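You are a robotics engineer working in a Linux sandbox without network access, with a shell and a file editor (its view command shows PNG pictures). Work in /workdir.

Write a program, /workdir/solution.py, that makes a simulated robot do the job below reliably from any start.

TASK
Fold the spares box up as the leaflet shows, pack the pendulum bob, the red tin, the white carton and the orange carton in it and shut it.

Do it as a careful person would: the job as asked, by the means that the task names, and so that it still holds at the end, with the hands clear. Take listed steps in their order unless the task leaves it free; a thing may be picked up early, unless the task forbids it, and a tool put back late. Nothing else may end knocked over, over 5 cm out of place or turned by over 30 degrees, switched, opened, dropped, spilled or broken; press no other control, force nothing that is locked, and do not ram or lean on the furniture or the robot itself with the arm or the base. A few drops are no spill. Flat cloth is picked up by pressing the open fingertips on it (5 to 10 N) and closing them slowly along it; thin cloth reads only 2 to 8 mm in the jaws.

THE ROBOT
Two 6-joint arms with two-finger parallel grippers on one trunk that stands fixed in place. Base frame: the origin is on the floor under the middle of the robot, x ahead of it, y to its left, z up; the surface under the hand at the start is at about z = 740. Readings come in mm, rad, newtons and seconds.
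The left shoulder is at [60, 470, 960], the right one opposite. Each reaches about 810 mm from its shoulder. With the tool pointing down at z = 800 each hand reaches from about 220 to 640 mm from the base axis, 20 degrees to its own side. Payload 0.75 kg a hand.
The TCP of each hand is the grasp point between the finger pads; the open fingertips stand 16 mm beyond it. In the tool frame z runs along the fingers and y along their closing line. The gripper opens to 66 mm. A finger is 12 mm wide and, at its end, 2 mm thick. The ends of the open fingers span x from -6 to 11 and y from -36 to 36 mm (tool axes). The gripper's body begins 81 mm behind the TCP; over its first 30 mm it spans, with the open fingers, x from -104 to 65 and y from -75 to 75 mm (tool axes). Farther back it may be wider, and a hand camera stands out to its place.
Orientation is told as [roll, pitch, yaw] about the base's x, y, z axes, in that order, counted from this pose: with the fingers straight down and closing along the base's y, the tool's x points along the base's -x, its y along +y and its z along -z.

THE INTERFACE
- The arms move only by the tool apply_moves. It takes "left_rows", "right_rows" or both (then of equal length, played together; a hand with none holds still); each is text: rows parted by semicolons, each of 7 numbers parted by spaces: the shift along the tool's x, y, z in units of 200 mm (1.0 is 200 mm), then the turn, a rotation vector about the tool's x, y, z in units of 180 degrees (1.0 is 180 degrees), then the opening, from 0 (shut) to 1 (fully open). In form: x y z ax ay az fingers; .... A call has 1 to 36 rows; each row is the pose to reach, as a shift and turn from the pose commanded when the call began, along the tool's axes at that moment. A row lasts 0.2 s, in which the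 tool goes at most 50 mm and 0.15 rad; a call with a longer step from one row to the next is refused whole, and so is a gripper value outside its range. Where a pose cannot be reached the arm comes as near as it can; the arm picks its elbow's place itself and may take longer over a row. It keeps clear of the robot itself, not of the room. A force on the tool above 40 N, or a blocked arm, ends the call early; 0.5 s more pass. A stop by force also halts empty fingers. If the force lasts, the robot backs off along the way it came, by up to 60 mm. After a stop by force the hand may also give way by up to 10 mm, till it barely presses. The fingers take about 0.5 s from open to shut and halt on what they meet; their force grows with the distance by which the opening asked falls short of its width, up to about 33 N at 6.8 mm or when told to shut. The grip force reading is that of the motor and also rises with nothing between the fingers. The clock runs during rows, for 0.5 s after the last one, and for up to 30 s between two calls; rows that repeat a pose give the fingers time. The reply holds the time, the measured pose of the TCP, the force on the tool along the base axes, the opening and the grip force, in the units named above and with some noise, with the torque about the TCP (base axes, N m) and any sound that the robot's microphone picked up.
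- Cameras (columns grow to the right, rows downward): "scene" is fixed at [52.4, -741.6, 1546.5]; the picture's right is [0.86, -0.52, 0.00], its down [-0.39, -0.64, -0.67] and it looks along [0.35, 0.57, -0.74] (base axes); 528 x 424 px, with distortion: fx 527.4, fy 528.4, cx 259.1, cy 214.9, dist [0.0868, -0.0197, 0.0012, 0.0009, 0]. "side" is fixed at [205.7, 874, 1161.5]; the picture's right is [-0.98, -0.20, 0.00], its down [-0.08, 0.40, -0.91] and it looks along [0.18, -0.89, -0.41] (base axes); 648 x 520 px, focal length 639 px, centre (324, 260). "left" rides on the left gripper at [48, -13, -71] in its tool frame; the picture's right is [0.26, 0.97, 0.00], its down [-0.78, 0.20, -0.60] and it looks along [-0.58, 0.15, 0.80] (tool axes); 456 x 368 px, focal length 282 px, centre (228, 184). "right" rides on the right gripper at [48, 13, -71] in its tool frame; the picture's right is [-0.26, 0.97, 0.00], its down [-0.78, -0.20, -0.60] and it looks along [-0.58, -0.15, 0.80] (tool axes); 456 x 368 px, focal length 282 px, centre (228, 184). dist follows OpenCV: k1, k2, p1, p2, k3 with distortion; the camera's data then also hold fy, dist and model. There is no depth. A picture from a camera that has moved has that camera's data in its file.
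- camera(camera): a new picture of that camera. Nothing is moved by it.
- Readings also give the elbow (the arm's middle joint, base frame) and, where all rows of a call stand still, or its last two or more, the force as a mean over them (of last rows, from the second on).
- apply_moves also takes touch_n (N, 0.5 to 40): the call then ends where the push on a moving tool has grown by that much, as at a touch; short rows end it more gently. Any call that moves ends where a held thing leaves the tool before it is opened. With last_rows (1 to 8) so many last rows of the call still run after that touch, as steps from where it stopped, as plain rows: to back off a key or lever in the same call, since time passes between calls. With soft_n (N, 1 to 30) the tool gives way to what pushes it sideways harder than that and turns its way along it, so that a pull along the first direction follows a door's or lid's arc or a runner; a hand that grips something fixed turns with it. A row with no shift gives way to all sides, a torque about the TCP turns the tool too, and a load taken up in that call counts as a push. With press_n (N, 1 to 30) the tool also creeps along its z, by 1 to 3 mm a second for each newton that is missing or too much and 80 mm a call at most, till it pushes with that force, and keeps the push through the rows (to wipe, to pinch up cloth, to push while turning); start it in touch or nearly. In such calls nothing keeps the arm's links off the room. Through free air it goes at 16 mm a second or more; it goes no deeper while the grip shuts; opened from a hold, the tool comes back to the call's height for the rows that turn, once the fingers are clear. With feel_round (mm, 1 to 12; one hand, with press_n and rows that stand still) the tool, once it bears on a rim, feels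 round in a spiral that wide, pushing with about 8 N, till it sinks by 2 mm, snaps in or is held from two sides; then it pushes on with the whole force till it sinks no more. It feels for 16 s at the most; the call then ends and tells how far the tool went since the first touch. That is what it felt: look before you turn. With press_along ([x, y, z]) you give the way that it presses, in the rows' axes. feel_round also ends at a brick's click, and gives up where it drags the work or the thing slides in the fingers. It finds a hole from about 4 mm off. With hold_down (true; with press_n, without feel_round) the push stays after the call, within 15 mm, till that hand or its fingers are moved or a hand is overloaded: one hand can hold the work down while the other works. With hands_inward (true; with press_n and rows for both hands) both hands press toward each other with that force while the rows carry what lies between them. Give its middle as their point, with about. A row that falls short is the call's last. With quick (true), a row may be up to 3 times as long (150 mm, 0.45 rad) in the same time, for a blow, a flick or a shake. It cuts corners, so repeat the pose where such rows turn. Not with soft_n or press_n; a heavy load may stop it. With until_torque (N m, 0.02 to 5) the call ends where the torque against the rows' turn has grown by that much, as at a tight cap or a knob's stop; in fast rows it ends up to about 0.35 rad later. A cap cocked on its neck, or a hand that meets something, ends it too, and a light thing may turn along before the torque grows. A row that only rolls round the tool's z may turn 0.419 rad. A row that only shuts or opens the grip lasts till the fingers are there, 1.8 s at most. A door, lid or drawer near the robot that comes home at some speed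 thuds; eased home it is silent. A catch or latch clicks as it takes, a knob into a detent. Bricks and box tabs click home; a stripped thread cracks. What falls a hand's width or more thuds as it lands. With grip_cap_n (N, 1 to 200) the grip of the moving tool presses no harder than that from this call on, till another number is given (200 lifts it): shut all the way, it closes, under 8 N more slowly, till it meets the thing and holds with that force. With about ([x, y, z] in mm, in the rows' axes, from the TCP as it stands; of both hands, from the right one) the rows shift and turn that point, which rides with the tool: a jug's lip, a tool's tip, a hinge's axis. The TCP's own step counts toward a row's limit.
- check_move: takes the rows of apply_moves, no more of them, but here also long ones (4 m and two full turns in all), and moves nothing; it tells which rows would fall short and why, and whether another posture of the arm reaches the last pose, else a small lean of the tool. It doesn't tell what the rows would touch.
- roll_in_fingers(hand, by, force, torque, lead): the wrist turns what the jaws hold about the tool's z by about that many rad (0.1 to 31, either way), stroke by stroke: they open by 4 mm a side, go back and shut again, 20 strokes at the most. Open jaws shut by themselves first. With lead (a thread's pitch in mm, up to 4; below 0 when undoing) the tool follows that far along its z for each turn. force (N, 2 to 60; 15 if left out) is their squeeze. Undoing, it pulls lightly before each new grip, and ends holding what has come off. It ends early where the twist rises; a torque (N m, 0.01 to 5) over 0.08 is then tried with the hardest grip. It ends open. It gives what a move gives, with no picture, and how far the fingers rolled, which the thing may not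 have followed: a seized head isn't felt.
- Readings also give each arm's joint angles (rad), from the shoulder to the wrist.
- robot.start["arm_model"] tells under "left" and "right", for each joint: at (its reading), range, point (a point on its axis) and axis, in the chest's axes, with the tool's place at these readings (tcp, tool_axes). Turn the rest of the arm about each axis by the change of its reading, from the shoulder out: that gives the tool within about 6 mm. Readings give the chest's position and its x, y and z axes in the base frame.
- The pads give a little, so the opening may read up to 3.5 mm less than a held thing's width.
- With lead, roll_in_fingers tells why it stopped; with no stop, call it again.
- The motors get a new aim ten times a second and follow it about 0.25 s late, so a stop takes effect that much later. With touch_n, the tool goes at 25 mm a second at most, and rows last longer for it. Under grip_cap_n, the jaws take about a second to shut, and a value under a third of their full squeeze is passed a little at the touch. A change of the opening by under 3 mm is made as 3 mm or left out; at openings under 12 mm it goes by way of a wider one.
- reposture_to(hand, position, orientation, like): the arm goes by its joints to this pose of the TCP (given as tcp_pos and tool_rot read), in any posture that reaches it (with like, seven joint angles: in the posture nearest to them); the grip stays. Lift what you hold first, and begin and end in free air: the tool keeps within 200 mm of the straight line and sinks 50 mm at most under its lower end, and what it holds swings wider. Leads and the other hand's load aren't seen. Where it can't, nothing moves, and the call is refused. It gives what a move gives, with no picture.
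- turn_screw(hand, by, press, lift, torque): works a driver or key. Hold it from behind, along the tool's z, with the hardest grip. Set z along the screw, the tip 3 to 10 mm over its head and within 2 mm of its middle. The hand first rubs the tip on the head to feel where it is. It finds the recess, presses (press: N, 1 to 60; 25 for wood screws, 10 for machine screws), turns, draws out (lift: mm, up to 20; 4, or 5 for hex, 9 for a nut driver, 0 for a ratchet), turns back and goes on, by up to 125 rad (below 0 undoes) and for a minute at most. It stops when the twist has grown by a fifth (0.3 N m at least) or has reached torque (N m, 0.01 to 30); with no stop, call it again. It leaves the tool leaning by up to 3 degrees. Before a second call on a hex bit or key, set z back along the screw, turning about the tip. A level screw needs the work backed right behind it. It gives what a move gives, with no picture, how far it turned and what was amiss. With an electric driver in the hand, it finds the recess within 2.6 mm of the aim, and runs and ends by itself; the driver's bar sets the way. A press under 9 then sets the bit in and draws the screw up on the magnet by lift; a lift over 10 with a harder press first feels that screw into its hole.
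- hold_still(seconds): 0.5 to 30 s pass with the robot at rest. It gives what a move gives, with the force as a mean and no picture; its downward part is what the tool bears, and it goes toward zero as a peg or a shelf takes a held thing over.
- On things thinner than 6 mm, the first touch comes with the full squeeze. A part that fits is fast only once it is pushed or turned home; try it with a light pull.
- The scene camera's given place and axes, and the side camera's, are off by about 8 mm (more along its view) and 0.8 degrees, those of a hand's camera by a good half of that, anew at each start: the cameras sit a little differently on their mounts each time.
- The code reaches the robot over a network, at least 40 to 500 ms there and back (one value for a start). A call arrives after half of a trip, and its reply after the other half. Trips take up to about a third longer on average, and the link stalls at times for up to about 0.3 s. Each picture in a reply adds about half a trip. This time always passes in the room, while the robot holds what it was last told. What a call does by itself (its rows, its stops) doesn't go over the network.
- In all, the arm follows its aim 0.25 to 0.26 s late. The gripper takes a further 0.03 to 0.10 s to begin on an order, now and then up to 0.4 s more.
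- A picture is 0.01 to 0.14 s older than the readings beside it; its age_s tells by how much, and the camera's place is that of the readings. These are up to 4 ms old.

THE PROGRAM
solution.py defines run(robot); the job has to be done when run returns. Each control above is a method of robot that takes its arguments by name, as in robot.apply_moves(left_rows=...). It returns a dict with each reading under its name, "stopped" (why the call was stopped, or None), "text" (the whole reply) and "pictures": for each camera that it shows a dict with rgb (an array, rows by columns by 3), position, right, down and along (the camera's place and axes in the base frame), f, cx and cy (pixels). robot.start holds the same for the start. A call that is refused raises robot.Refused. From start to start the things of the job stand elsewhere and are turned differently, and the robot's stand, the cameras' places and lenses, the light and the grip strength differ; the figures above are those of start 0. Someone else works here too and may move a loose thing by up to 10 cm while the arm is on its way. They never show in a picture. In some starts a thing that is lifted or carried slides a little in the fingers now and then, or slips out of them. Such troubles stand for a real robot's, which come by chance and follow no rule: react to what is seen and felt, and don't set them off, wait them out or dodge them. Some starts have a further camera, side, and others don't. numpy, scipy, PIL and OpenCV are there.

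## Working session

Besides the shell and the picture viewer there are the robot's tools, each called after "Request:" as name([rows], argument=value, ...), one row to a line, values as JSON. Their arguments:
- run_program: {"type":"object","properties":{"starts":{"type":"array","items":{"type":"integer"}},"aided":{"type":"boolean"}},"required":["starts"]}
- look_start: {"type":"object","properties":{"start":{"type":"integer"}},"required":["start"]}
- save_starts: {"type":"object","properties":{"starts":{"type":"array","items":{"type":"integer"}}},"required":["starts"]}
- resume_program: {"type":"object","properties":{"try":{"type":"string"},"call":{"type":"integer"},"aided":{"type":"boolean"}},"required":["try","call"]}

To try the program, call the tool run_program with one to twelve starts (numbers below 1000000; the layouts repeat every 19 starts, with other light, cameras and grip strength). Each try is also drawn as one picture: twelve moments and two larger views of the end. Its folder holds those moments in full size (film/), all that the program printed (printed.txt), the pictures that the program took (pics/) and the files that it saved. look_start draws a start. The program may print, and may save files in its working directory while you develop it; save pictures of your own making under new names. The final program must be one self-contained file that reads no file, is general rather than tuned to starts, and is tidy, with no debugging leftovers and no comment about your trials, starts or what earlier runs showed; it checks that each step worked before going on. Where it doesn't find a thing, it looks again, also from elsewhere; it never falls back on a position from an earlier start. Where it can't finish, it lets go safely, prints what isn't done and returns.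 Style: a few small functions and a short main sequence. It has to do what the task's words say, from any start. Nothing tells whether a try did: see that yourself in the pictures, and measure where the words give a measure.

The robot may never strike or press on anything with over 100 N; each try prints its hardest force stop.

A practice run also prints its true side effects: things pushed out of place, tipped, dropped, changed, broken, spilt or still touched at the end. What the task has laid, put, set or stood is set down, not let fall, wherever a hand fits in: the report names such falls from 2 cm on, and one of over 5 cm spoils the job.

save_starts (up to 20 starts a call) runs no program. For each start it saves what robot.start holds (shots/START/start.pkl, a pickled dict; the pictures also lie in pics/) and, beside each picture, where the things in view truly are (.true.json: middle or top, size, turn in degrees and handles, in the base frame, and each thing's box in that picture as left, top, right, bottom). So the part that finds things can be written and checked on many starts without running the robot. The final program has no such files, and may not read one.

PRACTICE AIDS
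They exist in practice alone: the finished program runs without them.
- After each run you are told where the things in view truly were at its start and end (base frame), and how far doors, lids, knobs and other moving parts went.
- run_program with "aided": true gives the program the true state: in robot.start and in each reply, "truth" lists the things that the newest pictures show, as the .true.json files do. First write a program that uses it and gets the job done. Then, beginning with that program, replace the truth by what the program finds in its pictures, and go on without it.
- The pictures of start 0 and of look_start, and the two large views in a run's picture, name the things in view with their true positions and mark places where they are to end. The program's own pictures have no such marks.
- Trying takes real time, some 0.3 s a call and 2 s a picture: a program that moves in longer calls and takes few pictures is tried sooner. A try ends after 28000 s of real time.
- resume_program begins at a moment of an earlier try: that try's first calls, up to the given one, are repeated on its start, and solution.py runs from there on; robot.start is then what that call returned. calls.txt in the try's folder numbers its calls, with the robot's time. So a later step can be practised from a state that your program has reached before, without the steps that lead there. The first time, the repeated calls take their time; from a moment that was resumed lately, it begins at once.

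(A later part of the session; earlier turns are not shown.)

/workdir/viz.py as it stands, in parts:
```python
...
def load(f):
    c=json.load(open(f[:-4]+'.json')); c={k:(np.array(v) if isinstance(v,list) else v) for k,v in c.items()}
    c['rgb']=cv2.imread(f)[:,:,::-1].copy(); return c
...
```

```bash
cd /workdir; cat sight.py
```

```text
from core import *
from scipy.optimize import least_squares

CARD = 3.0
MAT, NEUTRAL, BROWN = -0.5, 0.0, 0.39
SIDE = [(86.5, -83.3), (136, -83.3), (136, 83.3), (86.5, 83.3)]
EAR = [(88.5, 83.3), (134.3, 83.3), (134.3, 122), (124.5, 142), (88.5, 142)]
WING = [(82, -293), (124, -278), (124, -190), (116, -172), (107, -159), (95, -148.5), (82, -143)]


def mirrored(outline, u=-1, v=1):
    return [(a * u, b * v) for a, b in outline]


def whole(half):
    return half + mirrored(half)[::-1]


Panel = namedtuple("Panel", "parent crease axis outline")
PANELS = {
    "base": Panel(None, (0, 0), X, whole([(86.5, -86.5), (86.5, 86.5)])),
    "left side": Panel("base", (86.5, 0), -Y, SIDE),
    "right side": Panel("base", (-86.5, 0), Y, mirrored(SIDE)),
    "left front ear": Panel("left side", (0, 83.3), X, EAR),
    "right front ear": Panel("right side", (0, 83.3), X, mirrored(EAR)),
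    "left back ear": Panel("left side", (0, -83.3), -X, mirrored(EAR, 1, -0.995)),
    "right back ear": Panel("right side", (0, -83.3), -X, mirrored(EAR, -1, -0.995)),
    "front wall": Panel("base", (0, 86.5), X, whole([(86, 86.5), (86, 135.5)])),
    "wall top": Panel("front wall", (0, 135.5), X, whole([(83.5, 135.5), (83.5, 142.3)])),
    "inner wall": Panel("wall top", (0, 142.3), X, whole([(83.5, 142.3), (80.5, 189.5), (64, 189.5), (62, 193), (33, 193), (31, 189.5)])),
    "back wall": Panel("base", (0, -86.5), -X, whole([(85, -135.7), (85, -86.5)])),
    "lid": Panel("back wall", (0, -135.7), -X, whole([(82.5, -299.7), (82.5, -135.7)])),
    "left lid wing": Panel("lid", (82, 0), -Y, WING),
    "right lid wing": Panel("lid", (-82, 0), Y, mirrored(WING)),
    "lid flap": Panel("lid", (0, -299.7), -X, whole([(66, -341), (78, -299.7)])),
}
CREASES = list(PANELS)[1:]


class Box:
    """The spares box: where its base lies, and how many degrees each crease is folded."""

    def __init__(self, T, angles=()):
        self.T, self.angles = T, {**dict.fromkeys(CREASES, 0.0), **dict(angles)}

    def frames(self):
        found = {"base": self.T}
        for name in CREASES:
            panel = PANELS[name]
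            found[name] = found[panel.parent] @ about(vec(*panel.crease, CARD / 2), turn(panel.axis, self.angles[name]))
        return found

    def at(self, *point):
        return put(self.T, point)

    def along(self, *direction):
        return self.T[:3, :3] @ vec(*direction)


def rim(outline, step=4):
    """Points round an outline, and the way it runs at each."""
    corners = np.array([(*corner, 0) for corner in outline], float)
    points, ways = [], []
    for a, b in zip(corners, np.roll(corners, -1, 0)):
        count = int(np.linalg.norm(b - a) / step) + 1
        points += [a + (b - a) * t for t in (np.arange(count) + 0.5) / count]
        ways += [unit(b - a)] * count
    return np.array(points), np.array(ways)


RIMS = {name: rim(panel.outline) for name, panel in PANELS.items()}


def cast_of(rgb):
    """The gains that take a camera's colour cast out, judged by the blue mat."""
    logs = np.log(cv2.GaussianBlur(rgb.astype(np.float32), (0, 0), 1.5) + 4)
    red, green = logs[..., 0] - logs[..., 2], logs[..., 1] - logs[..., 2]
    blue = (red < -0.08) & (green < 0) & (rgb.max(2) > 60)
    blue &= abs(red - np.median(red[blue])) < 0.12
    return np.exp(vec(MAT - np.median(red[blue]), 0.7 * MAT - np.median(green[blue]), 0)).astype(np.float32)


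class View:
    """A picture, and the place it was taken from."""

    def __init__(self, picture, gains, arm=None):
        self.picture, self.arm, self.q = picture, arm, arm.q if arm else None
        self.T = arm.eye(self.q) if arm else camera_frame(picture)
        self.rgb = cv2.GaussianBlur(picture["rgb"].astype(np.float32), (0, 0), 0.7) * gains
        self.warmth = np.log((self.rgb[..., 0] + 4) / (self.rgb[..., 2] + 4)) * (self.rgb.max(2) > 25)

    def project(self, points):
        """Pixels of points; not a number for those far out of view."""
        local = put(inv(self.T), points)
        x, y = np.moveaxis(local[..., :2] / np.where(local[..., 2:] > 15, local[..., 2:], np.nan), -1, 0)
        k1, k2, p1, p2, k3 = self.picture.get("dist", np.zeros(5))
        r = np.where(x * x + y * y < (1.5 if k1 else 30), x * x + y * y, np.nan)
        bulge = 1 + r * (k1 + r * (k2 + r * k3))
        x, y = x * bulge + 2 * p1 * x * y + p2 * (r + 2 * x * x), y * bulge + 2 * p2 * x * y + p1 * (r + 2 * y * y)
        c = self.picture
        return np.stack([x * c["f"] + c["cx"], y * c.get("fy", c["f"]) + c["cy"]], -1)


def sample(image, pixels):
    at = np.nan_to_num(pixels - 0.5, nan=-9).astype(np.float32)
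    return cv2.remap(image, at[..., 0], at[..., 1], cv2.INTER_LINEAR, borderValue=(np.nan,) * 3)


def grid(low, high, step, z):
    x, y = np.meshgrid(np.arange(low[0], high[0], step), np.arange(low[1], high[1], step))
    return np.stack([x, y, np.full_like(x, z)], -1).astype(float)


def search_box(views, angles=(), step=4.0):
    """Lay the outline of what is still flat over the pictures of the table at every turn; give the best place and its score."""
    table = grid((-150, -1050), (1000, 550), step, TABLE + CARD)
    warmth = [np.nan_to_num(sample(view.warmth, view.project(table))) for view in views]
    seen = sum((abs(w - BROWN) < 0.17).astype(np.float32) - (w < MAT / 2) for w in warmth)
    best, half = (-np.inf, None), int(370 / step)
    for yaw in np.arange(-75, 76, 3):
        shape = np.zeros((2 * half + 1,) * 2, np.uint8)
        for panel in PANELS.values():
            cv2.fillPoly(shape, [np.int32(np.round(np.array(panel.outline) @ turn(Z, yaw)[:2, :2].T / step + half))], 1)
        shape = 2.0 * shape - cv2.dilate(shape, np.ones((13, 13)))
        _, score, _, (column, row) = cv2.minMaxLoc(cv2.filter2D(seen, -1, shape.astype(np.float32), borderType=cv2.BORDER_CONSTANT))
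        best = max(best, (score * step**2, frame(table[row, column] - CARD * Z, turn(Z, yaw))), key=lambda pair: pair[0])
    return Box(best[1], angles), best[0]


def silhouette(view, box):
    """Points of the box that should stand out against the background: their panels, places and outward ways in the picture."""
    covered, found = np.zeros(view.warmth.shape, np.float32), []
    for name, T in box.frames().items():
        points, ways = RIMS[name]
        lower = 1.8 if T[2, 2] > 0.99 else 0.5
        faces = put(T, [points + lower * Z, points + CARD * Z])
        pixels = view.project(faces)
        run = view.project(faces[0] + ways @ T[:3, :3].T) - pixels[0]
        length = np.linalg.norm(run, axis=1)
        good = np.isfinite(pixels.sum((0, 2)) + length)
        if good.any():
            cv2.fillConvexPoly(covered, cv2.convexHull(np.int32((pixels[:, good].reshape(-1, 2) - 0.5) * 8)), 1, shift=3)
        good &= length > 0.25
        for sign in (1, -1):
            out = sign * run[good, ::-1] * (1, -1) / length[good, None]
            upper = ((pixels[1] - pixels[0])[good] * out).sum(1) > 0
            found.append((np.full(len(out), name), np.where(upper[:, None], faces[1, good], faces[0, good]), out))
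    names, points, out = map(np.concatenate, zip(*found))
    if not len(names):
        return names, points, out
    free = (sample(covered, view.project(points)[:, None] + vec(2, 4, 6)[:, None] * out[:, None]) < 0.5).all(1)
    return names[free], points[free], out[free]


def edge_offsets(view, pixels, out, reach):
    """How far out from each pixel the card gives way to the mat; not a number where it doesn't."""
    steps = np.arange(-reach - 3, reach + 3.1, 0.5)
    line = pixels[:, None] + steps[:, None] * out[:, None]
    warmth, excess = np.nan_to_num(sample(view.warmth, line)), sample(view.rgb[..., 0] - view.rgb[..., 2], line)
    crossing = (warmth[:, :-12] > 0.15) & (warmth[:, 12:] < -0.2)
    score = crossing * (warmth[:, 5:-7] - warmth[:, 7:-5]) * np.exp(-0.5 * (steps[6:-6] / reach) ** 2)
    first = score.argmax(1)
    window = np.take_along_axis(excess, first[:, None] + np.arange(13), 1)
    card, mat = window[:, 1:3].mean(1, keepdims=True), window[:, -3:-1].mean(1, keepdims=True)
    offsets = steps[first + 2] - 0.25 + 0.5 * np.clip((window[:, 2:11] - mat) / (card - mat + 1e-6), 0, 1).sum(1)
    return np.where(score.max(1) > 0.04, offsets, np.nan)


def edge_equations(view, box, reach):
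    """The measured offsets of the silhouette, and how they depend on the box's pose and creases."""
    names, points, out = silhouette(view, box)
    if not len(names):
        return np.zeros((0, 6 + len(CREASES))), np.zeros(0), names
    pixels, frames = view.project(points), box.frames()
    slope = np.stack([((view.project(points + 0.1 * axis) - pixels) * out).sum(1) * 10 for axis in np.eye(3)], 1)
    local = slope @ box.T[:3, :3]
    J = np.hstack([local, np.cross(put(inv(box.T), points), local), np.zeros((len(points), len(CREASES)))])
    for name in set(names):
        mine = names == name
        while name != "base":
            panel, T = PANELS[name], frames[name]
            lever = points[mine] - put(T, (*panel.crease, CARD / 2))
            J[mine, 6 + CREASES.index(name)] = (np.cross(T[:3, :3] @ panel.axis, lever) * slope[mine]).sum(1)
            name = panel.parent
    return np.nan_to_num(J), edge_offsets(view, pixels, out, reach), names


Fit = namedtuple("Fit", "box spread matched")
FREE = vec(40, 40, 40, 0.1, 0.1, 0.1)
ON_TABLE = vec(15, 15, 0.7, 0.003, 0.003, 0.08)


def fit_box(views, box, doubt=ON_TABLE, loose=(), reaches=(20, 14, 9, 6, 4, 3)):
    """Fit the box to its outline in the views; loose names the creases in doubt, with degrees."""
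    prior = np.r_[doubt, [dict(loose).get(name, 0.01) * DEG for name in CREASES]] ** -2.0
    x, fitted = np.zeros(len(prior)), box
    for reach in reaches:
        J, offsets, names = map(np.concatenate, zip(*[edge_equations(view, fitted, reach) for view in views]))
        r, step, blur = np.nan_to_num(offsets), np.zeros(len(x)), max(0.6, reach / 5)
        for widen in (4, 2, 1, 1, 1):
            weight = np.isfinite(offsets) / (1 + ((r - J @ step) / (blur * widen)) ** 2) / (3 * blur) ** 2
            H = J.T @ (J * weight[:, None]) + np.diag(prior)
            step = np.linalg.solve(H, J.T @ (weight * r) - prior * x)
        x += step
        fitted = Box(box.T @ twist(x), {name: box.angles[name] + x[6 + k] / DEG for k, name in enumerate(CREASES)})
    return Fit(fitted, np.linalg.inv(H), Counter(names[abs(offsets - J @ step) < 1.2]))


ARM_DOUBT = np.r_[vec(2, 0.5, 0.5, 3, 3, 3) * DEG, 8, 8, 4, vec(0.4, 0.4) * DEG, 4, 4, 4, vec(0.4, 0.4, 0.4) * DEG]


def calibrate(sightings):
    """Find each arm's errors from sightings of the flat blank, in groups between which it has been moved; give its last place."""
    arms = list(dict.fromkeys(view.arm for group in sightings for view, _ in group))
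    floor = np.diag(vec(0.6, 0.6, 0.6, 0.002, 0.002, 0.002) ** 2)
    terms = [(k, view, inv(fit.box.T) @ view.T, np.linalg.cholesky(np.linalg.inv(fit.spread[:6, :6] + floor)).T)
             for k, group in enumerate(sightings) for view, fit in group]
    starts = [level(group[-1][1].box.T) for group in sightings]

    def unpack(x):
        errors, shifts = np.split(x, [17 * len(arms)])
        places = [T @ twist([100 * a, 100 * b, 0, 0, 0, c]) for T, (a, b, c) in zip(starts, shifts.reshape(-1, 3))]
        return dict(zip(arms, errors.reshape(-1, 17) * ARM_DOUBT)), places

    def misses(x):
        errors, places = unpack(x)
        return np.concatenate([x] + [weight @ untwist(seen @ inv(view.arm.eye(view.q, errors[view.arm])) @ places[k])
                                     for k, view, seen, weight in terms])

    x = np.r_[np.concatenate([arm.errors / ARM_DOUBT for arm in arms]), np.zeros(3 * len(starts))]
    best = least_squares(misses, x, loss="soft_l1", f_scale=2, max_nfev=20)
    errors, places = unpack(best.x)
    for arm in arms:
        arm.errors = errors[arm]
    return Box(places[-1]), np.sqrt(np.mean(best.fun[len(x):].reshape(-1, 6) ** 2, 1))


def level(T):
    """The same place, laid flat on the table."""
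    return frame((*T[:2, 3], TABLE), turn(Z, np.arctan2(T[1, 0], T[0, 0]) / DEG))
```

```bash
cd /workdir; cat look.py aid.py fold.py solution.py
```

```text
from sight import *

REST = {"left": vec(340, 260, 930), "right": vec(340, -400, 930)}
SURVEY = [(-70, 10, -20), (-60, -10, 25), (-25, 30, 0), (-10, -15, -30), (10, -15, 30), (25, 30, 0), (60, -10, -25), (70, 10, 20)]


class Eyes:
    """The cameras, each with its colour cast taken out."""

    def __init__(self, rig):
        self.rig = rig
        self.gains = {name: cast_of(picture["rgb"]) for name, picture in rig.robot.start["pictures"].items()}

    def view(self, name):
        arm = getattr(self.rig, name, None)
        return View(self.rig.robot.camera(camera=name)["pictures"][name], self.gains[name], arm)

    def look(self, arm, target, R, distance=310):
        """A view of target with the tool turned to R, from as near to that distance as the arm can get."""
        wish = target - R @ (arm.mount[:3, 2] * distance + arm.mount[:3, 3])
        wish = np.clip(wish, (280, -999, TABLE + 130), (470, 999, 999))
        for retreat in np.arange(0, 0.8, 0.08):
            spot = Spot(frame(wish + retreat * (REST[arm.side] - wish), R), arm.grip)
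            if arm.reaches(spot):
                arm.travel(spot)
                return self.view(arm.side)
        return None


def bearing(arm, point):
    return np.arctan2(*(point - arm.points[1])[1::-1]) / DEG


def survey(eyes, arm, box):
    """Sightings of the flat blank from many turns of the wrist."""
    target, found = box.at(0, 20 if arm.side == "left" else -40, 0), []
    for yaw, pitch, roll in SURVEY:
        R = turn(Z, bearing(arm, target) + yaw) @ turn(Y, pitch) @ turn(X, roll) @ aimed(Y)
        view = eyes.look(arm, target, R)
        if view:
            fit = fit_box([view], search_box([view])[0], FREE)
            print(arm.side, yaw, pitch, roll, view.T[:3, 3].round(), view.q.round(1), sum(fit.matched.values()), (untwist(inv(box.T) @ fit.box.T) * vec(1, 1, 1, 57, 57, 57)).round(1))
            if sum(fit.matched.values()) > 100:
                found.append((view, fit))
    rest(arm)
    return found


def rest(arm):
    arm.travel(Spot(frame(REST[arm.side], aimed(Y)), arm.grip))
# development helpers: truth logging, saving and restoring the program's state
import sys, pickle, glob, os
from look import *
np.set_printoptions(precision=1,suppress=True,linewidth=220)
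SHORT={'front wall':'F','wall top':'T','inner wall':'I','right side':'RS','left side':'LS','right front ear':'RF','left front ear':'LF','right back ear':'RB','left back ear':'LB','back wall':'B','lid':'LID','left lid wing':'LW','right lid wing':'RW','lid flap':'FL'}
START=int(os.getcwd().split('start')[-1]) if 'start' in os.getcwd() else 14
class Spy:
    def __init__(s,robot):
        s._r=robot; s.start=robot.start; s.Refused=robot.Refused; s.T={}; s.n=0; s.fresh=set(); s.note(robot.start)
    def note(s,r):
        s.fresh=set()
        for t in r.get('truth',[]) or []: s.T[t['name']]=t; s.fresh.add(t['name'])
    def __getattr__(s,k):
        f=getattr(s._r,k)
        def g(**kw):
            r=f(**kw); s.n+=1; s.note(r); return r
        return g
    def box(s):
        b=s.T['spares box']; return frame([*b['centre'][:2],740],turn(Z,b['yaw']+180))
    def angles(s): return {k:s.T['spares box '+k]['now'] for k,v in SHORT.items() if 'spares box '+k in s.T}
    def ang(s):
        if 'spares box' not in s.T: return ''
        b=s.T['spares box']
        o='box %d %d %.0f%s |'%(*b['centre'][:2],(b['yaw']+360)%360-180,' t%s z%d'%(b['tilt'],b['centre'][2]) if b['tilt'] else '')
        for k,v in SHORT.items():
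            n='spares box '+k
            if n in s.T and (abs(s.T[n]['now'])>1): o+=' %s%s%.1f'%(v,'=' if n in s.fresh else '~',s.T[n]['now'])
        return o
def lean(direction,deg):
    """pointing vector that leans deg from straight down, the tip toward direction"""
    return -Z*np.cos(deg*DEG)+unit(direction)*np.sin(deg*DEG)
def guard(f):
    def run(robot):
        import traceback
        sys.stdout=open('log.txt','w',buffering=1)
        try: f(Spy(robot))
        except Exception: print(traceback.format_exc()[-1200:],flush=True)
    return run
class Dev:
    """state for experiments; saved at checkpoints so that resume_program can pick it up"""
    def __init__(d,s,resume=None,cal='/workdir/runs/025_start%d/cal.pkl'):
        d.s=s; d.rig=Rig(s) if not resume else None
        if resume:
            tr,n=resume; S=pickle.load(open(f'/workdir/runs/{tr}/state_{n}.pkl','rb'))
            now=s.start; s.start=S['start']; d.rig=Rig(s); d.eyes=Eyes(d.rig); d.rig.last=now if 'left_tcp_pos' in now else S['last']; s.n=n; s.T={**S['T'],**s.T}
            for a in (d.rig.left,d.rig.right): a.__dict__.update(S[a.side])
            d.box=Box(S['box'],S['angles']); d.G=S['G']
        else:
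            D=pickle.load(open(cal%START,'rb')); d.eyes=Eyes(d.rig)
            for a in (d.rig.left,d.rig.right): a.errors=D['errors'][a.side]
            d.box=Box(D['box']); d.G=D['box']@inv(D['true'])
        d.L,d.R=d.rig.left,d.rig.right
    def save(d,tag=''):
        S=dict(start=d.s.start,last=d.rig.last,T=d.s.T,box=d.box.T,angles=d.box.angles,G=d.G)
        for a in (d.L,d.R): S[a.side]={k:getattr(a,k) for k in ('errors','aim','wanted','sense','load','grip')}
        pickle.dump(S,open(f'state_{d.s.n}.pkl','wb')); print('== saved',d.s.n,tag)
    def go(d,arm,*way,f=0,tag='',cam=None,**kw):
        ok=arm.move(*way,**kw); d.show(arm,way[-1],f,tag,cam); return ok
    def show(d,arm,want,f=0,tag='',cam=None):
        s=d.s; r=d.rig.last
        for c in (cam or '').split(): s.camera(camera=c)
        Bi=inv(d.box.T); t=put(Bi,tip_of(arm.pose,arm.read('grip_width')/66,f))
        extra=' '.join(str(r[k]) for k in r if 'sound' in k or 'heard' in k)
        dr=Bi[:3,:3]@rotvec(arm.pose[:3,:3]@want.T[:3,:3].T)/DEG; dp=Bi[:3,:3]@(arm.pose[:3,3]-want.T[:3,3])
        print('%3d %s %-6s'%(s.n,arm.side[0],tag),t,'dp',dp,'dr',dr,'F',(Bi[:3,:3]@vec(*arm.read('wrist_force'))).round().astype(int),'g',arm.read('grip_width'),arm.read('grasp_force'),(r['stopped'] or '')[:70],extra,s.ang(),flush=True)
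    def track(d,arm=None,target=(0,-20,0),yaws=(-35,35),pitch=20,quiet=False):
        """vision for the pose, truth for the creases"""
        arm=arm or d.R; T=d.G@d.s.box(); t=put(T,target)
        V=[d.eyes.look(arm,t,turn(Z,bearing(arm,t)+y)@turn(Y,pitch)@aimed(Y),330) for y in yaws]
        T=d.G@d.s.box(); A=d.s.angles()
        fit=fit_box([v for v in V if v],Box(T,A),loose={k:3 for k in A if abs(A[k])>1},reaches=(8,5,3))
        d.box=Box(level(fit.box.T),A)
        if not quiet: print('%3d track'%d.s.n,untwist(inv(T)@fit.box.T)*vec(1,1,1,57,57,57),sum(fit.matched.values()),{SHORT[k]:round(float(fit.box.angles[k]-A[k]),1) for k in A if abs(A[k])>1},d.s.ang())
        return V
from aid import *
def crease_frame(box,name):
    """x out from the crease, z up, at the crease's foot"""
    p=PANELS[name]; out=np.cross(p.axis,Z)*-1
    out=np.cross(Z,p.axis)
    return frame((*p.crease,0),np.column_stack([out,np.cross(Z,out),Z]))
def cycle(dv,arm,name,L,along=0,phi0=0,phi1=40,e=0,d=10,sg=-1,press=22,cap=14,rate=8,inward=0,flat=None,**kw):
    H=dv.box.T@crease_frame(dv.box,name); H=H@frame((0,along,0)); out=H[:3,0]; f=-sg
    print('---',name,'phi',phi0,phi1,'e',e,'d',d,'press',press,'cap',cap,'rate',rate,'in',inward,kw)
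    def at(tilt,w,z=2.6,push=press,h=0): return hand(put(H,(-d,0,z)),aimed(sg*out,lean(out,tilt)),max(w-1.6,0)/GAP,f,-Z*push-out*h)
    def geo(phi):
        E=vec(d+L*np.cos(phi*DEG),L*np.sin(phi*DEG)-3); r=np.linalg.norm(E)
        return (np.arctan2(E[1],E[0])-np.arcsin(e/r))/DEG,np.sqrt(r*r-e*e)
    shut=lambda sp: sp._replace(grip=0)
    G=lambda *w,**k: dv.go(arm,*w,f=f,**k)
    a0,w0=geo(phi0); a0=max(a0,-3.6) if phi0 else -3.6; wide=min(67.6,w0+9)
    arm.move(at(a0,wide,75,0),at(a0,wide,75,0),free=True,grip_cap_n=cap)
    G(at(a0,wide,10,0),at(a0,wide,2.6,0),at(a0,wide),step=12,tag='press')
    G(at(a0,w0-2,h=inward),*[shut(at(a0,w0-2,h=inward))]*3,step=2,tag='pinch')
    way=[geo(p) for p in np.linspace(phi0,phi1,int(np.ceil((phi1-phi0)*0.8/rate))+1)[1:]]
    if flat is not None:
        way=[geo(p) for p in np.linspace(phi0,phi0+15,3)[1:]]; a,w=way[-1]; wf=d*np.cos(flat*DEG)+2.5
        way+=[(a+(flat-a)*t,w+(wf-w)*t) for t in np.linspace(0,1,8)[1:]]+[(flat,wf)]*2
    G(*[shut(at(a,w,h=inward)) for a,w in way],spin=30,tag='roll',cam=arm.side,**kw)
    a,w=way[-1]; w=arm.read('grip_width')+1.6
    G(shut(at(a,w,push=0)),shut(at(a,w,6,push=0)),at(a,min(67,w+16),6,0),at(a,min(67,w+16),6,0),tag='open')
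    up=hand(put(H,(-d,0,6))-lean(out,a)*70,aimed(sg*out,lean(out,a)),arm.grip,f)
    G(up,tag='away',cam=arm.side)
def lift(dv,arm,name,L,along=0,phi1=40,d0=15,d1=3,sg=-1,press=18,squeeze=5.5,rows=4,inward=0,tilt=-4,pre=2,**kw):
    H=dv.box.T@crease_frame(dv.box,name); H=H@frame((0,along,0)); out=H[:3,0]; f=-sg
    print('---',name,'phi',phi1,'d',d0,d1,'press',press,'sq',squeeze,'rows',rows,'in',inward,'tilt',tilt,kw)
    def at(tilt,w,d,z=2.6,push=press,h=0,sq=0): return hand(put(H,(-d,0,z)),aimed(sg*out,lean(out,tilt)),max(w-1.6,0)/GAP,f,-Z*push-out*h)._replace(grip=max(w-1.6-sq,0)/GAP)
    def geo(phi,d):
        E=vec(d+L*np.cos(phi*DEG),L*np.sin(phi*DEG)-3); return np.arctan2(E[1],E[0])/DEG,np.linalg.norm(E),d
    G=lambda *w,**k: dv.go(arm,*w,f=f,**k)
    wide=min(67.6,d0+L+4)
    arm.move(at(tilt,wide,d0,75,0),at(tilt,wide,d0,75,0),free=True,grip_cap_n=200)
    G(at(tilt,wide,d0,10,0),at(tilt,wide,d0,2.6,0),at(tilt,wide,d0),step=12,tag='press')
    way=[at(tilt,d0+L,d0,h=inward,sq=squeeze)]*pre+[at(*geo(phi1*t,d0+(d1-d0)*t),h=inward,sq=squeeze) for t in np.arange(1,rows+1)/rows]
    G(*way,spin=30,tag='roll',cam=arm.side,**kw)
    a,w,d=geo(phi1,d1)
    G(at(a,w,d,push=0,sq=squeeze),at(a,min(67,w+14),d+3,7,0),at(a,min(67,w+14),d+3,7,0),tag='open')
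    up=hand(put(H,(-d-3,0,7))-lean(out,a)*70,aimed(sg*out,lean(out,a)),arm.grip,f)
    G(up,tag='away',cam=arm.side)
def creep(dv,arm,name,L,along=0,d=10,sg=-1,press=18,cap=10,tilt=-3.6,a1=6,pitch=0,yaw=0,n=7):
    H=dv.box.T@crease_frame(dv.box,name); H=H@frame((0,along,0)); out=H[:3,0]; f=-sg; s=dv.s
    def at(tilt,w,z=2.6,push=press): return hand(put(H,(-d,0,z)),turn(out,pitch)@turn(Z,yaw)@aimed(sg*out,lean(out,tilt)),max(w-1.6,0)/GAP,f,-Z*push)
    shut=lambda sp: sp._replace(grip=0)
    w0=(d+L)/np.cos(yaw*DEG); wide=min(67.6,w0+7)
    arm.move(at(tilt,wide,40,0),at(tilt,wide,40,0),free=True,grip_cap_n=cap)
    arm.move(at(tilt,wide,10,0),at(tilt,wide,2.6,0),at(tilt,wide),step=12)
    arm.move(at(tilt,w0-1),*[shut(at(tilt,w0-1))]*3,step=2)
    Bi=inv(H); tips=lambda:[put(Bi,tip_of(arm.pose,arm.read('grip_width')/66,k))[[0,2]] for k in (f,-f)]
    o='%s d%d p%d cap%d t%.1f pi%d y%d | %s %s g %.1f %.1f |'%(SHORT[name],d,press,cap,tilt,pitch,yaw,*tips(),arm.read('grip_width'),arm.read('grasp_force'))
    arm.move(shut(at(a1,w0-1)),spin=5); t0=dv.rig.last['time_s']
    o+=' %s %s g %.1f %.1f |'%(*tips(),arm.read('grip_width'),arm.read('grasp_force'))
    for k in range(n):
        s.camera(camera=arm.side); a=s.angles()[name]; o+=' %.1f'%a
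        if a<1: break
        dv.rig.last=s.hold_still(seconds=0.5)
    print(o,'| %.1fs g %.1f %.1f'%(dv.rig.last['time_s']-t0,arm.read('grip_width'),arm.read('grasp_force')))
    w=arm.read('grip_width')+1.6
    arm.move(shut(at(a1,w,push=0)),shut(at(a1,w,8,0)),at(a1,wide,10,0),at(0,wide,40,0),free=True)
    dv.track(quiet=True,yaws=(0,))
def lift2(dv,arm,name,L,along=0,phi1=45,d0=14,d1=3,sg=-1,press=18,squeeze=4.3,rows=7,t0=-4,t1=-2,more=3,**kw):
    H=dv.box.T@crease_frame(dv.box,name); H=H@frame((0,along,0)); out=H[:3,0]; f=-sg
    print('---',name,'phi',phi1,'d',d0,d1,'press',press,'sq',squeeze,'rows',rows,'tilt',t0,t1,'more',more,kw)
    def at(tilt,w,d,z=2.8,push=press,sq=0): return hand(put(H,(-d,0,z)),aimed(sg*out,lean(out,tilt)),max(w-1.6,0)/GAP,f,-Z*push)._replace(grip=max(w-1.6-sq,0)/GAP)
    def geo(phi,d):
        E=vec(d+L*np.cos(phi*DEG),L*np.sin(phi*DEG)-3); return np.arctan2(E[1],E[0])/DEG,np.linalg.norm(E),d
    G=lambda *w,**k: dv.go(arm,*w,f=f,**k)
    wide=min(67.6,d0+L+4)
    arm.move(at(t0,wide,d0,60,0),at(t0,wide,d0,60,0),free=True,grip_cap_n=200)
    G(at(t0,wide,d0,10,0),at(t0,wide,d0,2.8,0),at(t0,wide,d0),step=12,tag='press')
    G(*[at(t0+(t1-t0)*t,wide+(d1+L-wide)*t,d0+(d1-d0)*t,sq=squeeze*t) for t in np.arange(1,6)/5],tag='pinch')
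    g=arm.grip
    way=[at(*geo(phi1*t,d1))._replace(grip=g-(more/GAP if phi1*t>16 else 0)) for t in np.arange(1,rows+1)/rows]
    G(*way,spin=30,tag='roll',cam=arm.side,**kw)
    a,w,d=geo(phi1,d1)
    G(at(a,w,d,push=0)._replace(grip=arm.grip),at(a,min(67,w+14),d+5,8,0),at(a,min(67,w+14),d+5,8,0),tag='open')
    up=hand(put(H,(-d-5,0,8))-lean(out,a)*70,aimed(sg*out,lean(out,a)),arm.grip,f)
    G(up,tag='away',cam=arm.side)
def steps(dv,arm,name,L,along=0,phi1=44,d0=14,d1=4,sg=-1,press=18,squeeze=4.3,t0=-4,t1=-2,low=7,dphi=4):
    H=dv.box.T@crease_frame(dv.box,name); H=H@frame((0,along,0)); out=H[:3,0]; f=-sg; s=dv.s
    print('---',name,'phi',phi1,'d',d0,d1,'press',press,'sq',squeeze,'tilt',t0,t1,'low',low)
    def at(tilt,w,d,z=2.8,push=press,sq=0): return hand(put(H,(-d,0,z)),aimed(sg*out,lean(out,tilt)),max(w-1.6,0)/GAP,f,-Z*push)._replace(grip=max(w-1.6-sq,0)/GAP)
    def geo(phi,d):
        E=vec(d+L*np.cos(phi*DEG),L*np.sin(phi*DEG)-3); return np.arctan2(E[1],E[0])/DEG,np.linalg.norm(E),d
    def log(tag):
        s.camera(camera=arm.side); Bi=inv(H); A,B=[put(Bi,tip_of(arm.pose,arm.read('grip_width')/66,k)) for k in (f,-f)]; phi=s.angles()[name]
        print(s.n,tag,'A',A[[0,2]],'B',B[[0,2]],'phi %.1f e %.1f'%(phi,1.5+L*np.sin(phi*DEG)+1.5*np.cos(phi*DEG)-B[2]),'g %.1f/%.1f N %.1f'%(arm.grip*66,arm.read('grip_width'),arm.read('grasp_force')),(Bi[:3,:3]@vec(*arm.read('wrist_force'))).round(),s.ang()[:15],dv.rig.last['stopped'] or '')
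        return phi
    wide=min(67.6,d0+L+4)
    arm.move(at(t0,wide,d0,60,0),at(t0,wide,d0,60,0),free=True,grip_cap_n=200)
    arm.move(at(t0,wide,d0,10,0),at(t0,wide,d0,2.8,0),at(t0,wide,d0),step=12); log('press')
    arm.move(*[at(t0+(t1-t0)*t,wide+(d1+L-wide)*t,d0+(d1-d0)*t,sq=squeeze*t) for t in np.arange(1,6)/5]); log('pinch')
    for phi in np.arange(dphi,phi1+1,dphi):
        g=arm.grip-(3.1/GAP if arm.read('grasp_force')<low else 0)
        arm.move(at(*geo(phi,d1))._replace(grip=g))
        if log('%d'%phi)<phi/2-2: break
    a,w,d=geo(phi,d1)
    arm.move(at(a,w,d,push=0)._replace(grip=arm.grip),at(a,min(67,w+14),d+5,8,0),at(a,min(67,w+14),d+5,8,0))
    arm.move(hand(put(H,(-d-5,0,8))-lean(out,a)*70,aimed(sg*out,lean(out,a)),arm.grip,f))
def ratchet(dv,arm,name,L,phi0,along=0,a1=38,d=14,sg=-1,press=18,N=13,a0=-2,flat=False,da=10):
    H=dv.box.T@crease_frame(dv.box,name); H=H@frame((0,along,0)); out=H[:3,0]; f=-sg; s=dv.s
    print('---',name,'phi',phi0,'a',a0,a1,'d',d,'press',press,'N',N)
    def at(tilt,w,d=d,z=2.8,push=press): return hand(put(H,(-d,0,z)),aimed(sg*out,lean(out,tilt)),max(w-1.6,0)/GAP,f,-Z*push)
    def log(tag):
        s.camera(camera=arm.side); Bi=inv(H); A,B=[put(Bi,tip_of(arm.pose,arm.read('grip_width')/66,k)) for k in (f,-f)]; phi=s.angles()[name]
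        print(s.n,tag,'A',A[[0,2]],'B',B[[0,2]],'phi %.1f'%phi,'g %.1f/%.1f N %.1f'%(arm.grip*66,arm.read('grip_width'),arm.read('grasp_force')),(Bi[:3,:3]@vec(*arm.read('wrist_force'))).round(),s.ang()[:15],dv.rig.last['stopped'] or '')
        return phi
    w=(d+L*np.cos(phi0*DEG))*np.cos(a0*DEG)+L*np.sin(phi0*DEG)*np.sin(a0*DEG); wide=min(67.6,w+8)
    arm.move(at(a0,wide,d,70,0),at(a0,wide,d,70,0),free=True,grip_cap_n=200)
    arm.move(at(a0,wide,d,10,0),at(a0,wide,d,2.8,0),at(a0,wide),step=12); log('press')
    arm.move(*[at(a0,w)._replace(grip=(w-5)/GAP)]*2); log('pinch')
    for a in np.arange(a0+da,a1+1,da):
        w=arm.read('grip_width'); g=min(arm.grip,(w-N/3.5-2)/GAP)
        arm.move(*[at(a,w-1)._replace(grip=g)]*2); log('%d'%a)
    while flat and arm.read('grip_width')>d*np.cos(a*DEG)+2 and flat<12:
        flat+=1; w=arm.read('grip_width'); arm.move(*[at(a,w-4)._replace(grip=(w-8)/GAP)]*2); log('close')
    w=arm.read('grip_width')+1.6
    arm.move(at(a,w,push=0)._replace(grip=arm.grip),at(a,w,d,7,0)._replace(grip=arm.grip),at(a/2,60,d+8,8,0),at(a/2,60,d+8,8,0)); log('open')
    arm.move(hand(put(H,(-d-8,0,8))-lean(out,a/2)*70,aimed(sg*out,lean(out,a/2)),arm.grip,f)); return log('away')
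def hold(dv,arm,at,back,deg=40,press=14,closing=None):
    """shut fingertips pressed on the box at a point, the hand leaning back that way"""
    B=dv.box; back=B.along(*back); R=aimed(np.cross(Z,back) if closing is None else B.along(*closing),lean(-back,deg))
    sp=lambda z,F=0: hand(B.at(*at,z),R,0,0,-Z*F)
    arm.travel(sp(90)); dv.go(arm,sp(12),sp(5),sp(5,press),step=20,tag='hold')
    return sp
import sys; sys.path.insert(0,'/workdir')
from fold import *
@guard
def run(s):
    d=Dev(s,('033_start14',204)); R,L=d.R,d.L; B=d.box
    B.T=B.T@frame((3,0,0))
    H=B.T@crease_frame(B,'right side'); out=H[:3,0]
    def arc(phi,side,r=38): 
        return hand(put(H,(r*np.cos(phi*DEG)+side*(4+3*abs(np.sin(phi*DEG)))*np.sin(phi*DEG),40,1.5+r*np.sin(phi*DEG)-2*side*np.cos(phi*DEG))),aimed(-Y),0.5)
    up=lambda x:hand(put(H,(x,40,70)),aimed(-Y),0.5)
    R.move(up(45),up(-35),arc(125,-1))
    for low in (75,60,40,20,0):
        d.go(R,*[arc(p,-1) for p in np.arange(120,low-1,-5)],tag='to%d'%low,cam='right')
        d.go(R,*[arc(p,-1) for p in np.arange(low,126,5)],tag='back',cam='right')
    R.move(up(-35),up(55),arc(15,1))
    for top in (90,110,130):
        d.go(R,*[arc(p,1) for p in np.arange(20,top+1,5)],tag='to%d'%top,cam='right')
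        d.go(R,*[arc(p,1) for p in np.arange(top,15,-5)],tag='back',cam='right')
```

View /workdir/start0/pics/000_scene.png

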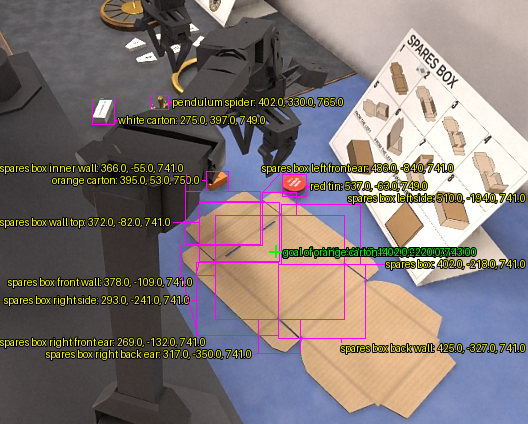

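```bash
cd /workdir; ls v runs | head -150; cat shots/14/pics/*scene*.true.json | python3 -c "
import json,sys
d=json.load(sys.stdin)
for t in d: print(json.dumps(t))" | head -50
```

```text
runs:
002_start0
003_start0
004_start0
005_start0
006_start14
007_start14
008_start14
008_start16
008_start3
009_start14
009_start3
010_start14
011_start14
012_start14
013_start14
014_start14
015_start14
016_start14
017_start14
018_start14
019_start14
020_start14
021_start14
022_start14
024_start10
024_start14
025_start10
025_start14
026_start14
027_start14
028_start14
029_start14
030_start14
031_start14
032_start14
033_start14
034_start14

v:
a.png
b.png
c.png
tip_14_left.pkl
tip_14_right.pkl
tip_16_left.pkl
tip_16_right.pkl
tip_3_left.pkl
tip_3_right.pkl
"time_s"
"things"
```

```bash
cd /workdir; cat shots/14/pics/*scene*.true.json | python3 -c "
import json,sys
d=json.load(sys.stdin)
for t in d['things']: print(json.dumps(t))" | cut -c1-420; ls runs/034_start14; cat runs/034_start14/log.txt
```

```text
{"name": "spares box", "centre": [365.0, -130.0, 741.0], "size": [173.0, 173.0, 3.0], "yaw": 171.0, "tilt": 0, "foot_top_z": [740.0, 743.0], "box": [198, 190, 302, 271]}
{"name": "pendulum bob", "centre": [343.0, 99.0, 749.0], "size": [55.0, 66.0, 18.0], "yaw": -134.0, "tilt": 0, "foot_top_z": [740.0, 758.0], "box": [304, 285, 338, 312]}
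{"name": "spares box inside", "top": [365.0, -131.0, 743.0], "size": [146.0, 136.0], "yaw": 171.0}
{"name": "red tin", "centre": [439.0, 160.0, 749.0], "size": [52.0, 52.0, 19.0], "yaw": 12.0, "tilt": 0, "foot_top_z": [740.0, 759.0], "box": [284, 333, 315, 365]}
{"name": "white carton", "centre": [322.0, 244.0, 749.0], "size": [75.0, 30.0, 19.0], "yaw": 73.0, "tilt": 0, "foot_top_z": [740.0, 759.0], "box": [363, 330, 400, 379]}
{"name": "orange carton", "centre": [583.0, -30.0, 750.0], "size": [60.0, 45.0, 20.0], "yaw": -1.0, "tilt": 0, "foot_top_z": [740.0, 760.0], "box": [157, 288, 198, 326]}
{"name": "spares box right side", "centre": [255.0, -112.0, 741.0], "moves": "turns", "axis": [0.16, 0.99, 0.0], "pivot": [280.0, -116.0, 741.0], "now": 0.0, "shut_open": [90.0, 0.0], "box": [269, 184, 321, 242]}
{"name": "spares box back wall", "centre": [348.0, -240.0, 741.0], "moves": "turns", "axis": [-0.99, 0.16, 0.0], "pivot": [352.0, -215.0, 741.0], "now": -0.0, "shut_open": [90.0, 0.0], "box": [191, 176, 268, 212]}
{"name": "spares box front wall", "centre": [382.0, -20.0, 741.0], "moves": "turns", "axis": [0.99, -0.16, 0.0], "pivot": [379.0, -44.0, 741.0], "now": -0.0, "shut_open": [90.0, 0.0], "box": [226, 243, 313, 290]}
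{"name": "spares box right back ear", "centre": [238.0, -222.0, 741.0], "handles": [[239.0, -243.0, 741.0]], "moves": "turns", "axis": [-0.99, 0.16, 0.0], "pivot": [242.0, -195.0, 741.0], "now": 0.0, "shut_open": [90.0, 0.0], "box": [260, 171, 287, 190]}
{"name": "spares box left side", "centre": [475.0, -147.0, 741.0], "moves": "turns", "axis": [-0.16, -0.99, 0.0], "pivot": [451.0, -143.0, 741.0], "now": 0.0, "shut_open": [90.0, 0.0], "box": [177, 212, 225, 277]}
{"name": "spares box right front ear", "centre": [273.0, -1.0, 741.0], "handles": [[281.0, 20.0, 741.0]], "moves": "turns", "axis": [0.99, -0.16, 0.0], "pivot": [268.0, -30.0, 741.0], "now": -0.0, "shut_open": [90.0, 0.0], "box": [302, 235, 329, 264]}
{"name": "spares box wall top", "centre": [387.0, 8.0, 741.0], "moves": "turns", "axis": [0.99, -0.16, 0.0], "pivot": [386.0, 4.0, 741.0], "now": -0.0, "shut_open": [90.0, 0.0], "box": [236, 261, 313, 291]}
{"name": "spares box left back ear", "centre": [458.0, -256.0, 741.0], "handles": [[445.0, -276.0, 741.0]], "moves": "turns", "axis": [-0.99, 0.16, 0.0], "pivot": [463.0, -229.0, 741.0], "now": 0.0, "shut_open": [90.0, 0.0], "box": [174, 195, 197, 218]}
{"name": "spares box inner wall", "centre": [391.0, 35.0, 741.0], "handles": [[394.0, 51.0, 741.0]], "moves": "turns", "axis": [0.99, -0.16, 0.0], "pivot": [387.0, 11.0, 741.0], "now": 0.0, "shut_open": [90.0, 0.0], "box": [237, 263, 322, 312]}
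{"name": "spares box left front ear", "centre": [492.0, -36.0, 741.0], "handles": [[486.0, -12.0, 741.0]], "moves": "turns", "axis": [0.99, -0.16, 0.0], "pivot": [489.0, -65.0, 741.0], "now": -0.0, "shut_open": [90.0, 0.0], "box": [203, 269, 235, 299]}
calls.txt
film
film.png
log.txt
pics
printed.txt
solution.py
207 r to75   [-81.2 -42.7  38. ] dp [ 8.3 -2.6 -0.8] dr [-0.  -0.5 -1.4] F [13 11 -8] g 32.1 1.1   box 427 -139 -1 | RS=82.4 RF=-39.5 RB=-40.7
209 r back   [-57.1 -38.2  32.2] dp [2.2 1.7 0.7] dr [ 0.1 -0.3  0.2] F [-4 -3  3] g 31.9 0.1   box 427 -139 -1 | RS=82.7 RF=-39.4 RB=-40.7
211 r to60   [-88.4 -43.4  38. ] dp [11.2 -3.4  2.5] dr [ 0.3 -0.8 -2. ] F [14  9 -3] g 31.9 0.7   box 422 -142 -2 | RS=81.6 RF=-35.6 RB=-36.2
213 r back   [-57.8 -38.5  32.1] dp [1.6 1.5 0.7] dr [ 0.  -0.1  0.1] F [-8 -9  2] g 31.9 0.1   box 422 -142 -2 | RS=82.0 RF=-35.5 RB=-36.0
215 r to40   [-90.3 -41.6  36.9] dp [21.  -1.9  9.3] dr [ 1.5 -1.8 -2.1] F [13  5 15] g 31.9 0.4   box 420 -144 -2 | RS=81.1 RF=-33.4 RB=-33.9
217 r back   [-59.1 -37.9  32.3] dp [0.3 2.1 0.9] dr [ 0.  -0.2  0.2] F [-7 -8  3] g 31.9 0.0   box 418 -144 -2 | RS=81.3 RF=-32.1 RB=-32.6
219 r to20   [-91.2 -39.   34.5] dp [28.6  0.5 17.9] dr [ 2.3 -2.6 -2.1] F [15  4 25] g 31.9 0.3   box 418 -144 -2 | RS=80.6 RF=-31.7 RB=-32.3
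221 r back   [-57.9 -38.7  31.5] dp [1.4 1.3 0. ] dr [ 0.1 -0.2 -0. ] F [-8 -8  3] g 31.9 0.0   box 414 -146 -2 | RS=80.5 RF=-28.7 RB=-30.7
223 r to0    [-97.9 -42.4  20.7] dp [26.  -2.7 17.1] dr [ 1.6 -2.  -2.4] F [ 0 -1 -9] g 31.9 0.1 stopped in row 25 (right hand): the force on the tool passed its limit  box 408 -149 -3 | RS=77.7 RF=-21.5 RB=-23.0
225 r back   [-52.6 -31.2  45.7] dp [ 6.5  8.3 14.2] dr [ 1.6 -1.2  0.1] F [-8 -7  2] g 31.9 0.0   box 402 -150 -4 | RS=79.3 RF=-25.2 RB=-27.0
228 r to90   [-87.5 -33.3  52.6] dp [ 5.8  6.2 13. ] dr [ 1.7 -0.9  0.4] F [-7 -9  2] g 31.9 0.1   box 376 -145 -2 | RS=93.5 RF=-36.0 RB=-36.0
230 r back   [-117.1  -32.4   25.4] dp [ 6.4  7.3 12.7] dr [ 1.2 -1.4 -0.3] F [3 2 4] g 31.9 0.0   box 376 -145 -2 | RS=93.4 RF=-36.0 RB=-36.0
232 r to110  [-73.5 -32.6  51.4] dp [ 6.1  6.9 13.5] dr [ 1.7 -1.   0.4] F [-7 -9  1] g 31.9 0.1   box 376 -145 -2 | RS=92.1 RF=-36.0 RB=-36.0
234 r back   [-117.3  -34.    24.6] dp [ 6.3  5.6 11.9] dr [ 1.4 -1.1 -0.2] F [-1 -2  3] g 31.9 0.1   box 376 -145 -2 | RS=92.1 RF=-36.0 RB=-36.0
236 r to130  [-61.3 -32.6  45.7] dp [ 5.3  7.  13.7] dr [ 1.5 -1.1  0. ] F [-8 -8  2] g 31.9 0.0   box 376 -145 -2 | RS=91.9 RF=-36.0 RB=-36.0
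238 r back   [-116.5  -33.4   25.4] dp [ 7.1  6.3 12.7] dr [ 1.2 -1.2 -0.2] F [2 2 5] g 31.9 0.0   box 376 -145 -2 | RS=91.9 RF=-36.0 RB=-36.0
```

```bash
cd /workdir; ls pics old; cat layouts.py; python3 layouts.py 2>&1 | tail -25
```

```text
old:
aid.py
core.py

pics:
import json,glob,cv2,numpy as np
from boxfit import PANELS
ims=[]
S=0.27
def px(p): return (int((560-p[1])*S),int((900-p[0])*S))
names=set()
for n in range(19):
    T={}
    for f in glob.glob(f'shots/{n}/pics/*.true.json'):
        for t in json.load(open(f))['things']: T[t['name']]=t
    im=np.full((int(900*S),int(1400*S),3),255,np.uint8)
    for x in (215,400,600): cv2.line(im,px((x,560)),px((x,-840)),(220,220,220),1)
    for y in (400,200,0,-200,-400,-600): cv2.line(im,px((0,y)),px((900,y)),(220,220,220),1)
    for y in (470,-470): cv2.circle(im,px((60,y)),int(600*S),(255,200,200),1)
    b=T['spares box']; th=np.radians(b['yaw']+180); R=np.array([[np.cos(th),-np.sin(th)],[np.sin(th),np.cos(th)]])
    for P in PANELS.values(): cv2.polylines(im,[np.array([px(R@p+b['centre'][:2]) for p in P[3]])],True,(40,100,160),1)
    for k,t in T.items():
        if k.startswith('spares box') and 'leaflet' not in k or 'size' not in t or 'centre' not in t: continue
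        names.add(k)
        th=np.radians(t['yaw']); R=np.array([[np.cos(th),-np.sin(th)],[np.sin(th),np.cos(th)]]); a,c=np.array(t['size'][:2])/2
        col=(0,0,255) if k in('pendulum bob','red tin','white carton','orange carton') else (0,140,0)
        cv2.polylines(im,[np.array([px(R@p+t['centre'][:2]) for p in((a,c),(-a,c),(-a,-c),(a,-c))])],True,col,1)
        cv2.putText(im,k.split()[-1][:2] if 'carton' not in k else k[:2],px(t['centre']),0,0.35,col,1)
    cv2.putText(im,str(n),(3,15),0,0.6,(0,0,0),2); cv2.rectangle(im,(0,0),im.shape[1::-1],(0,0,0),1); ims.append(im)
ims.append(ims[0]*0)
cv2.imwrite('v/a.png',np.vstack([np.hstack(ims[i:i+4]) for i in range(0,20,4)])); print(names)
{'pendulum spider', 'orange carton', 'gilt bezel ring', 'pendulum bob', 'red tin', 'spares box leaflet', 'white carton'}
```

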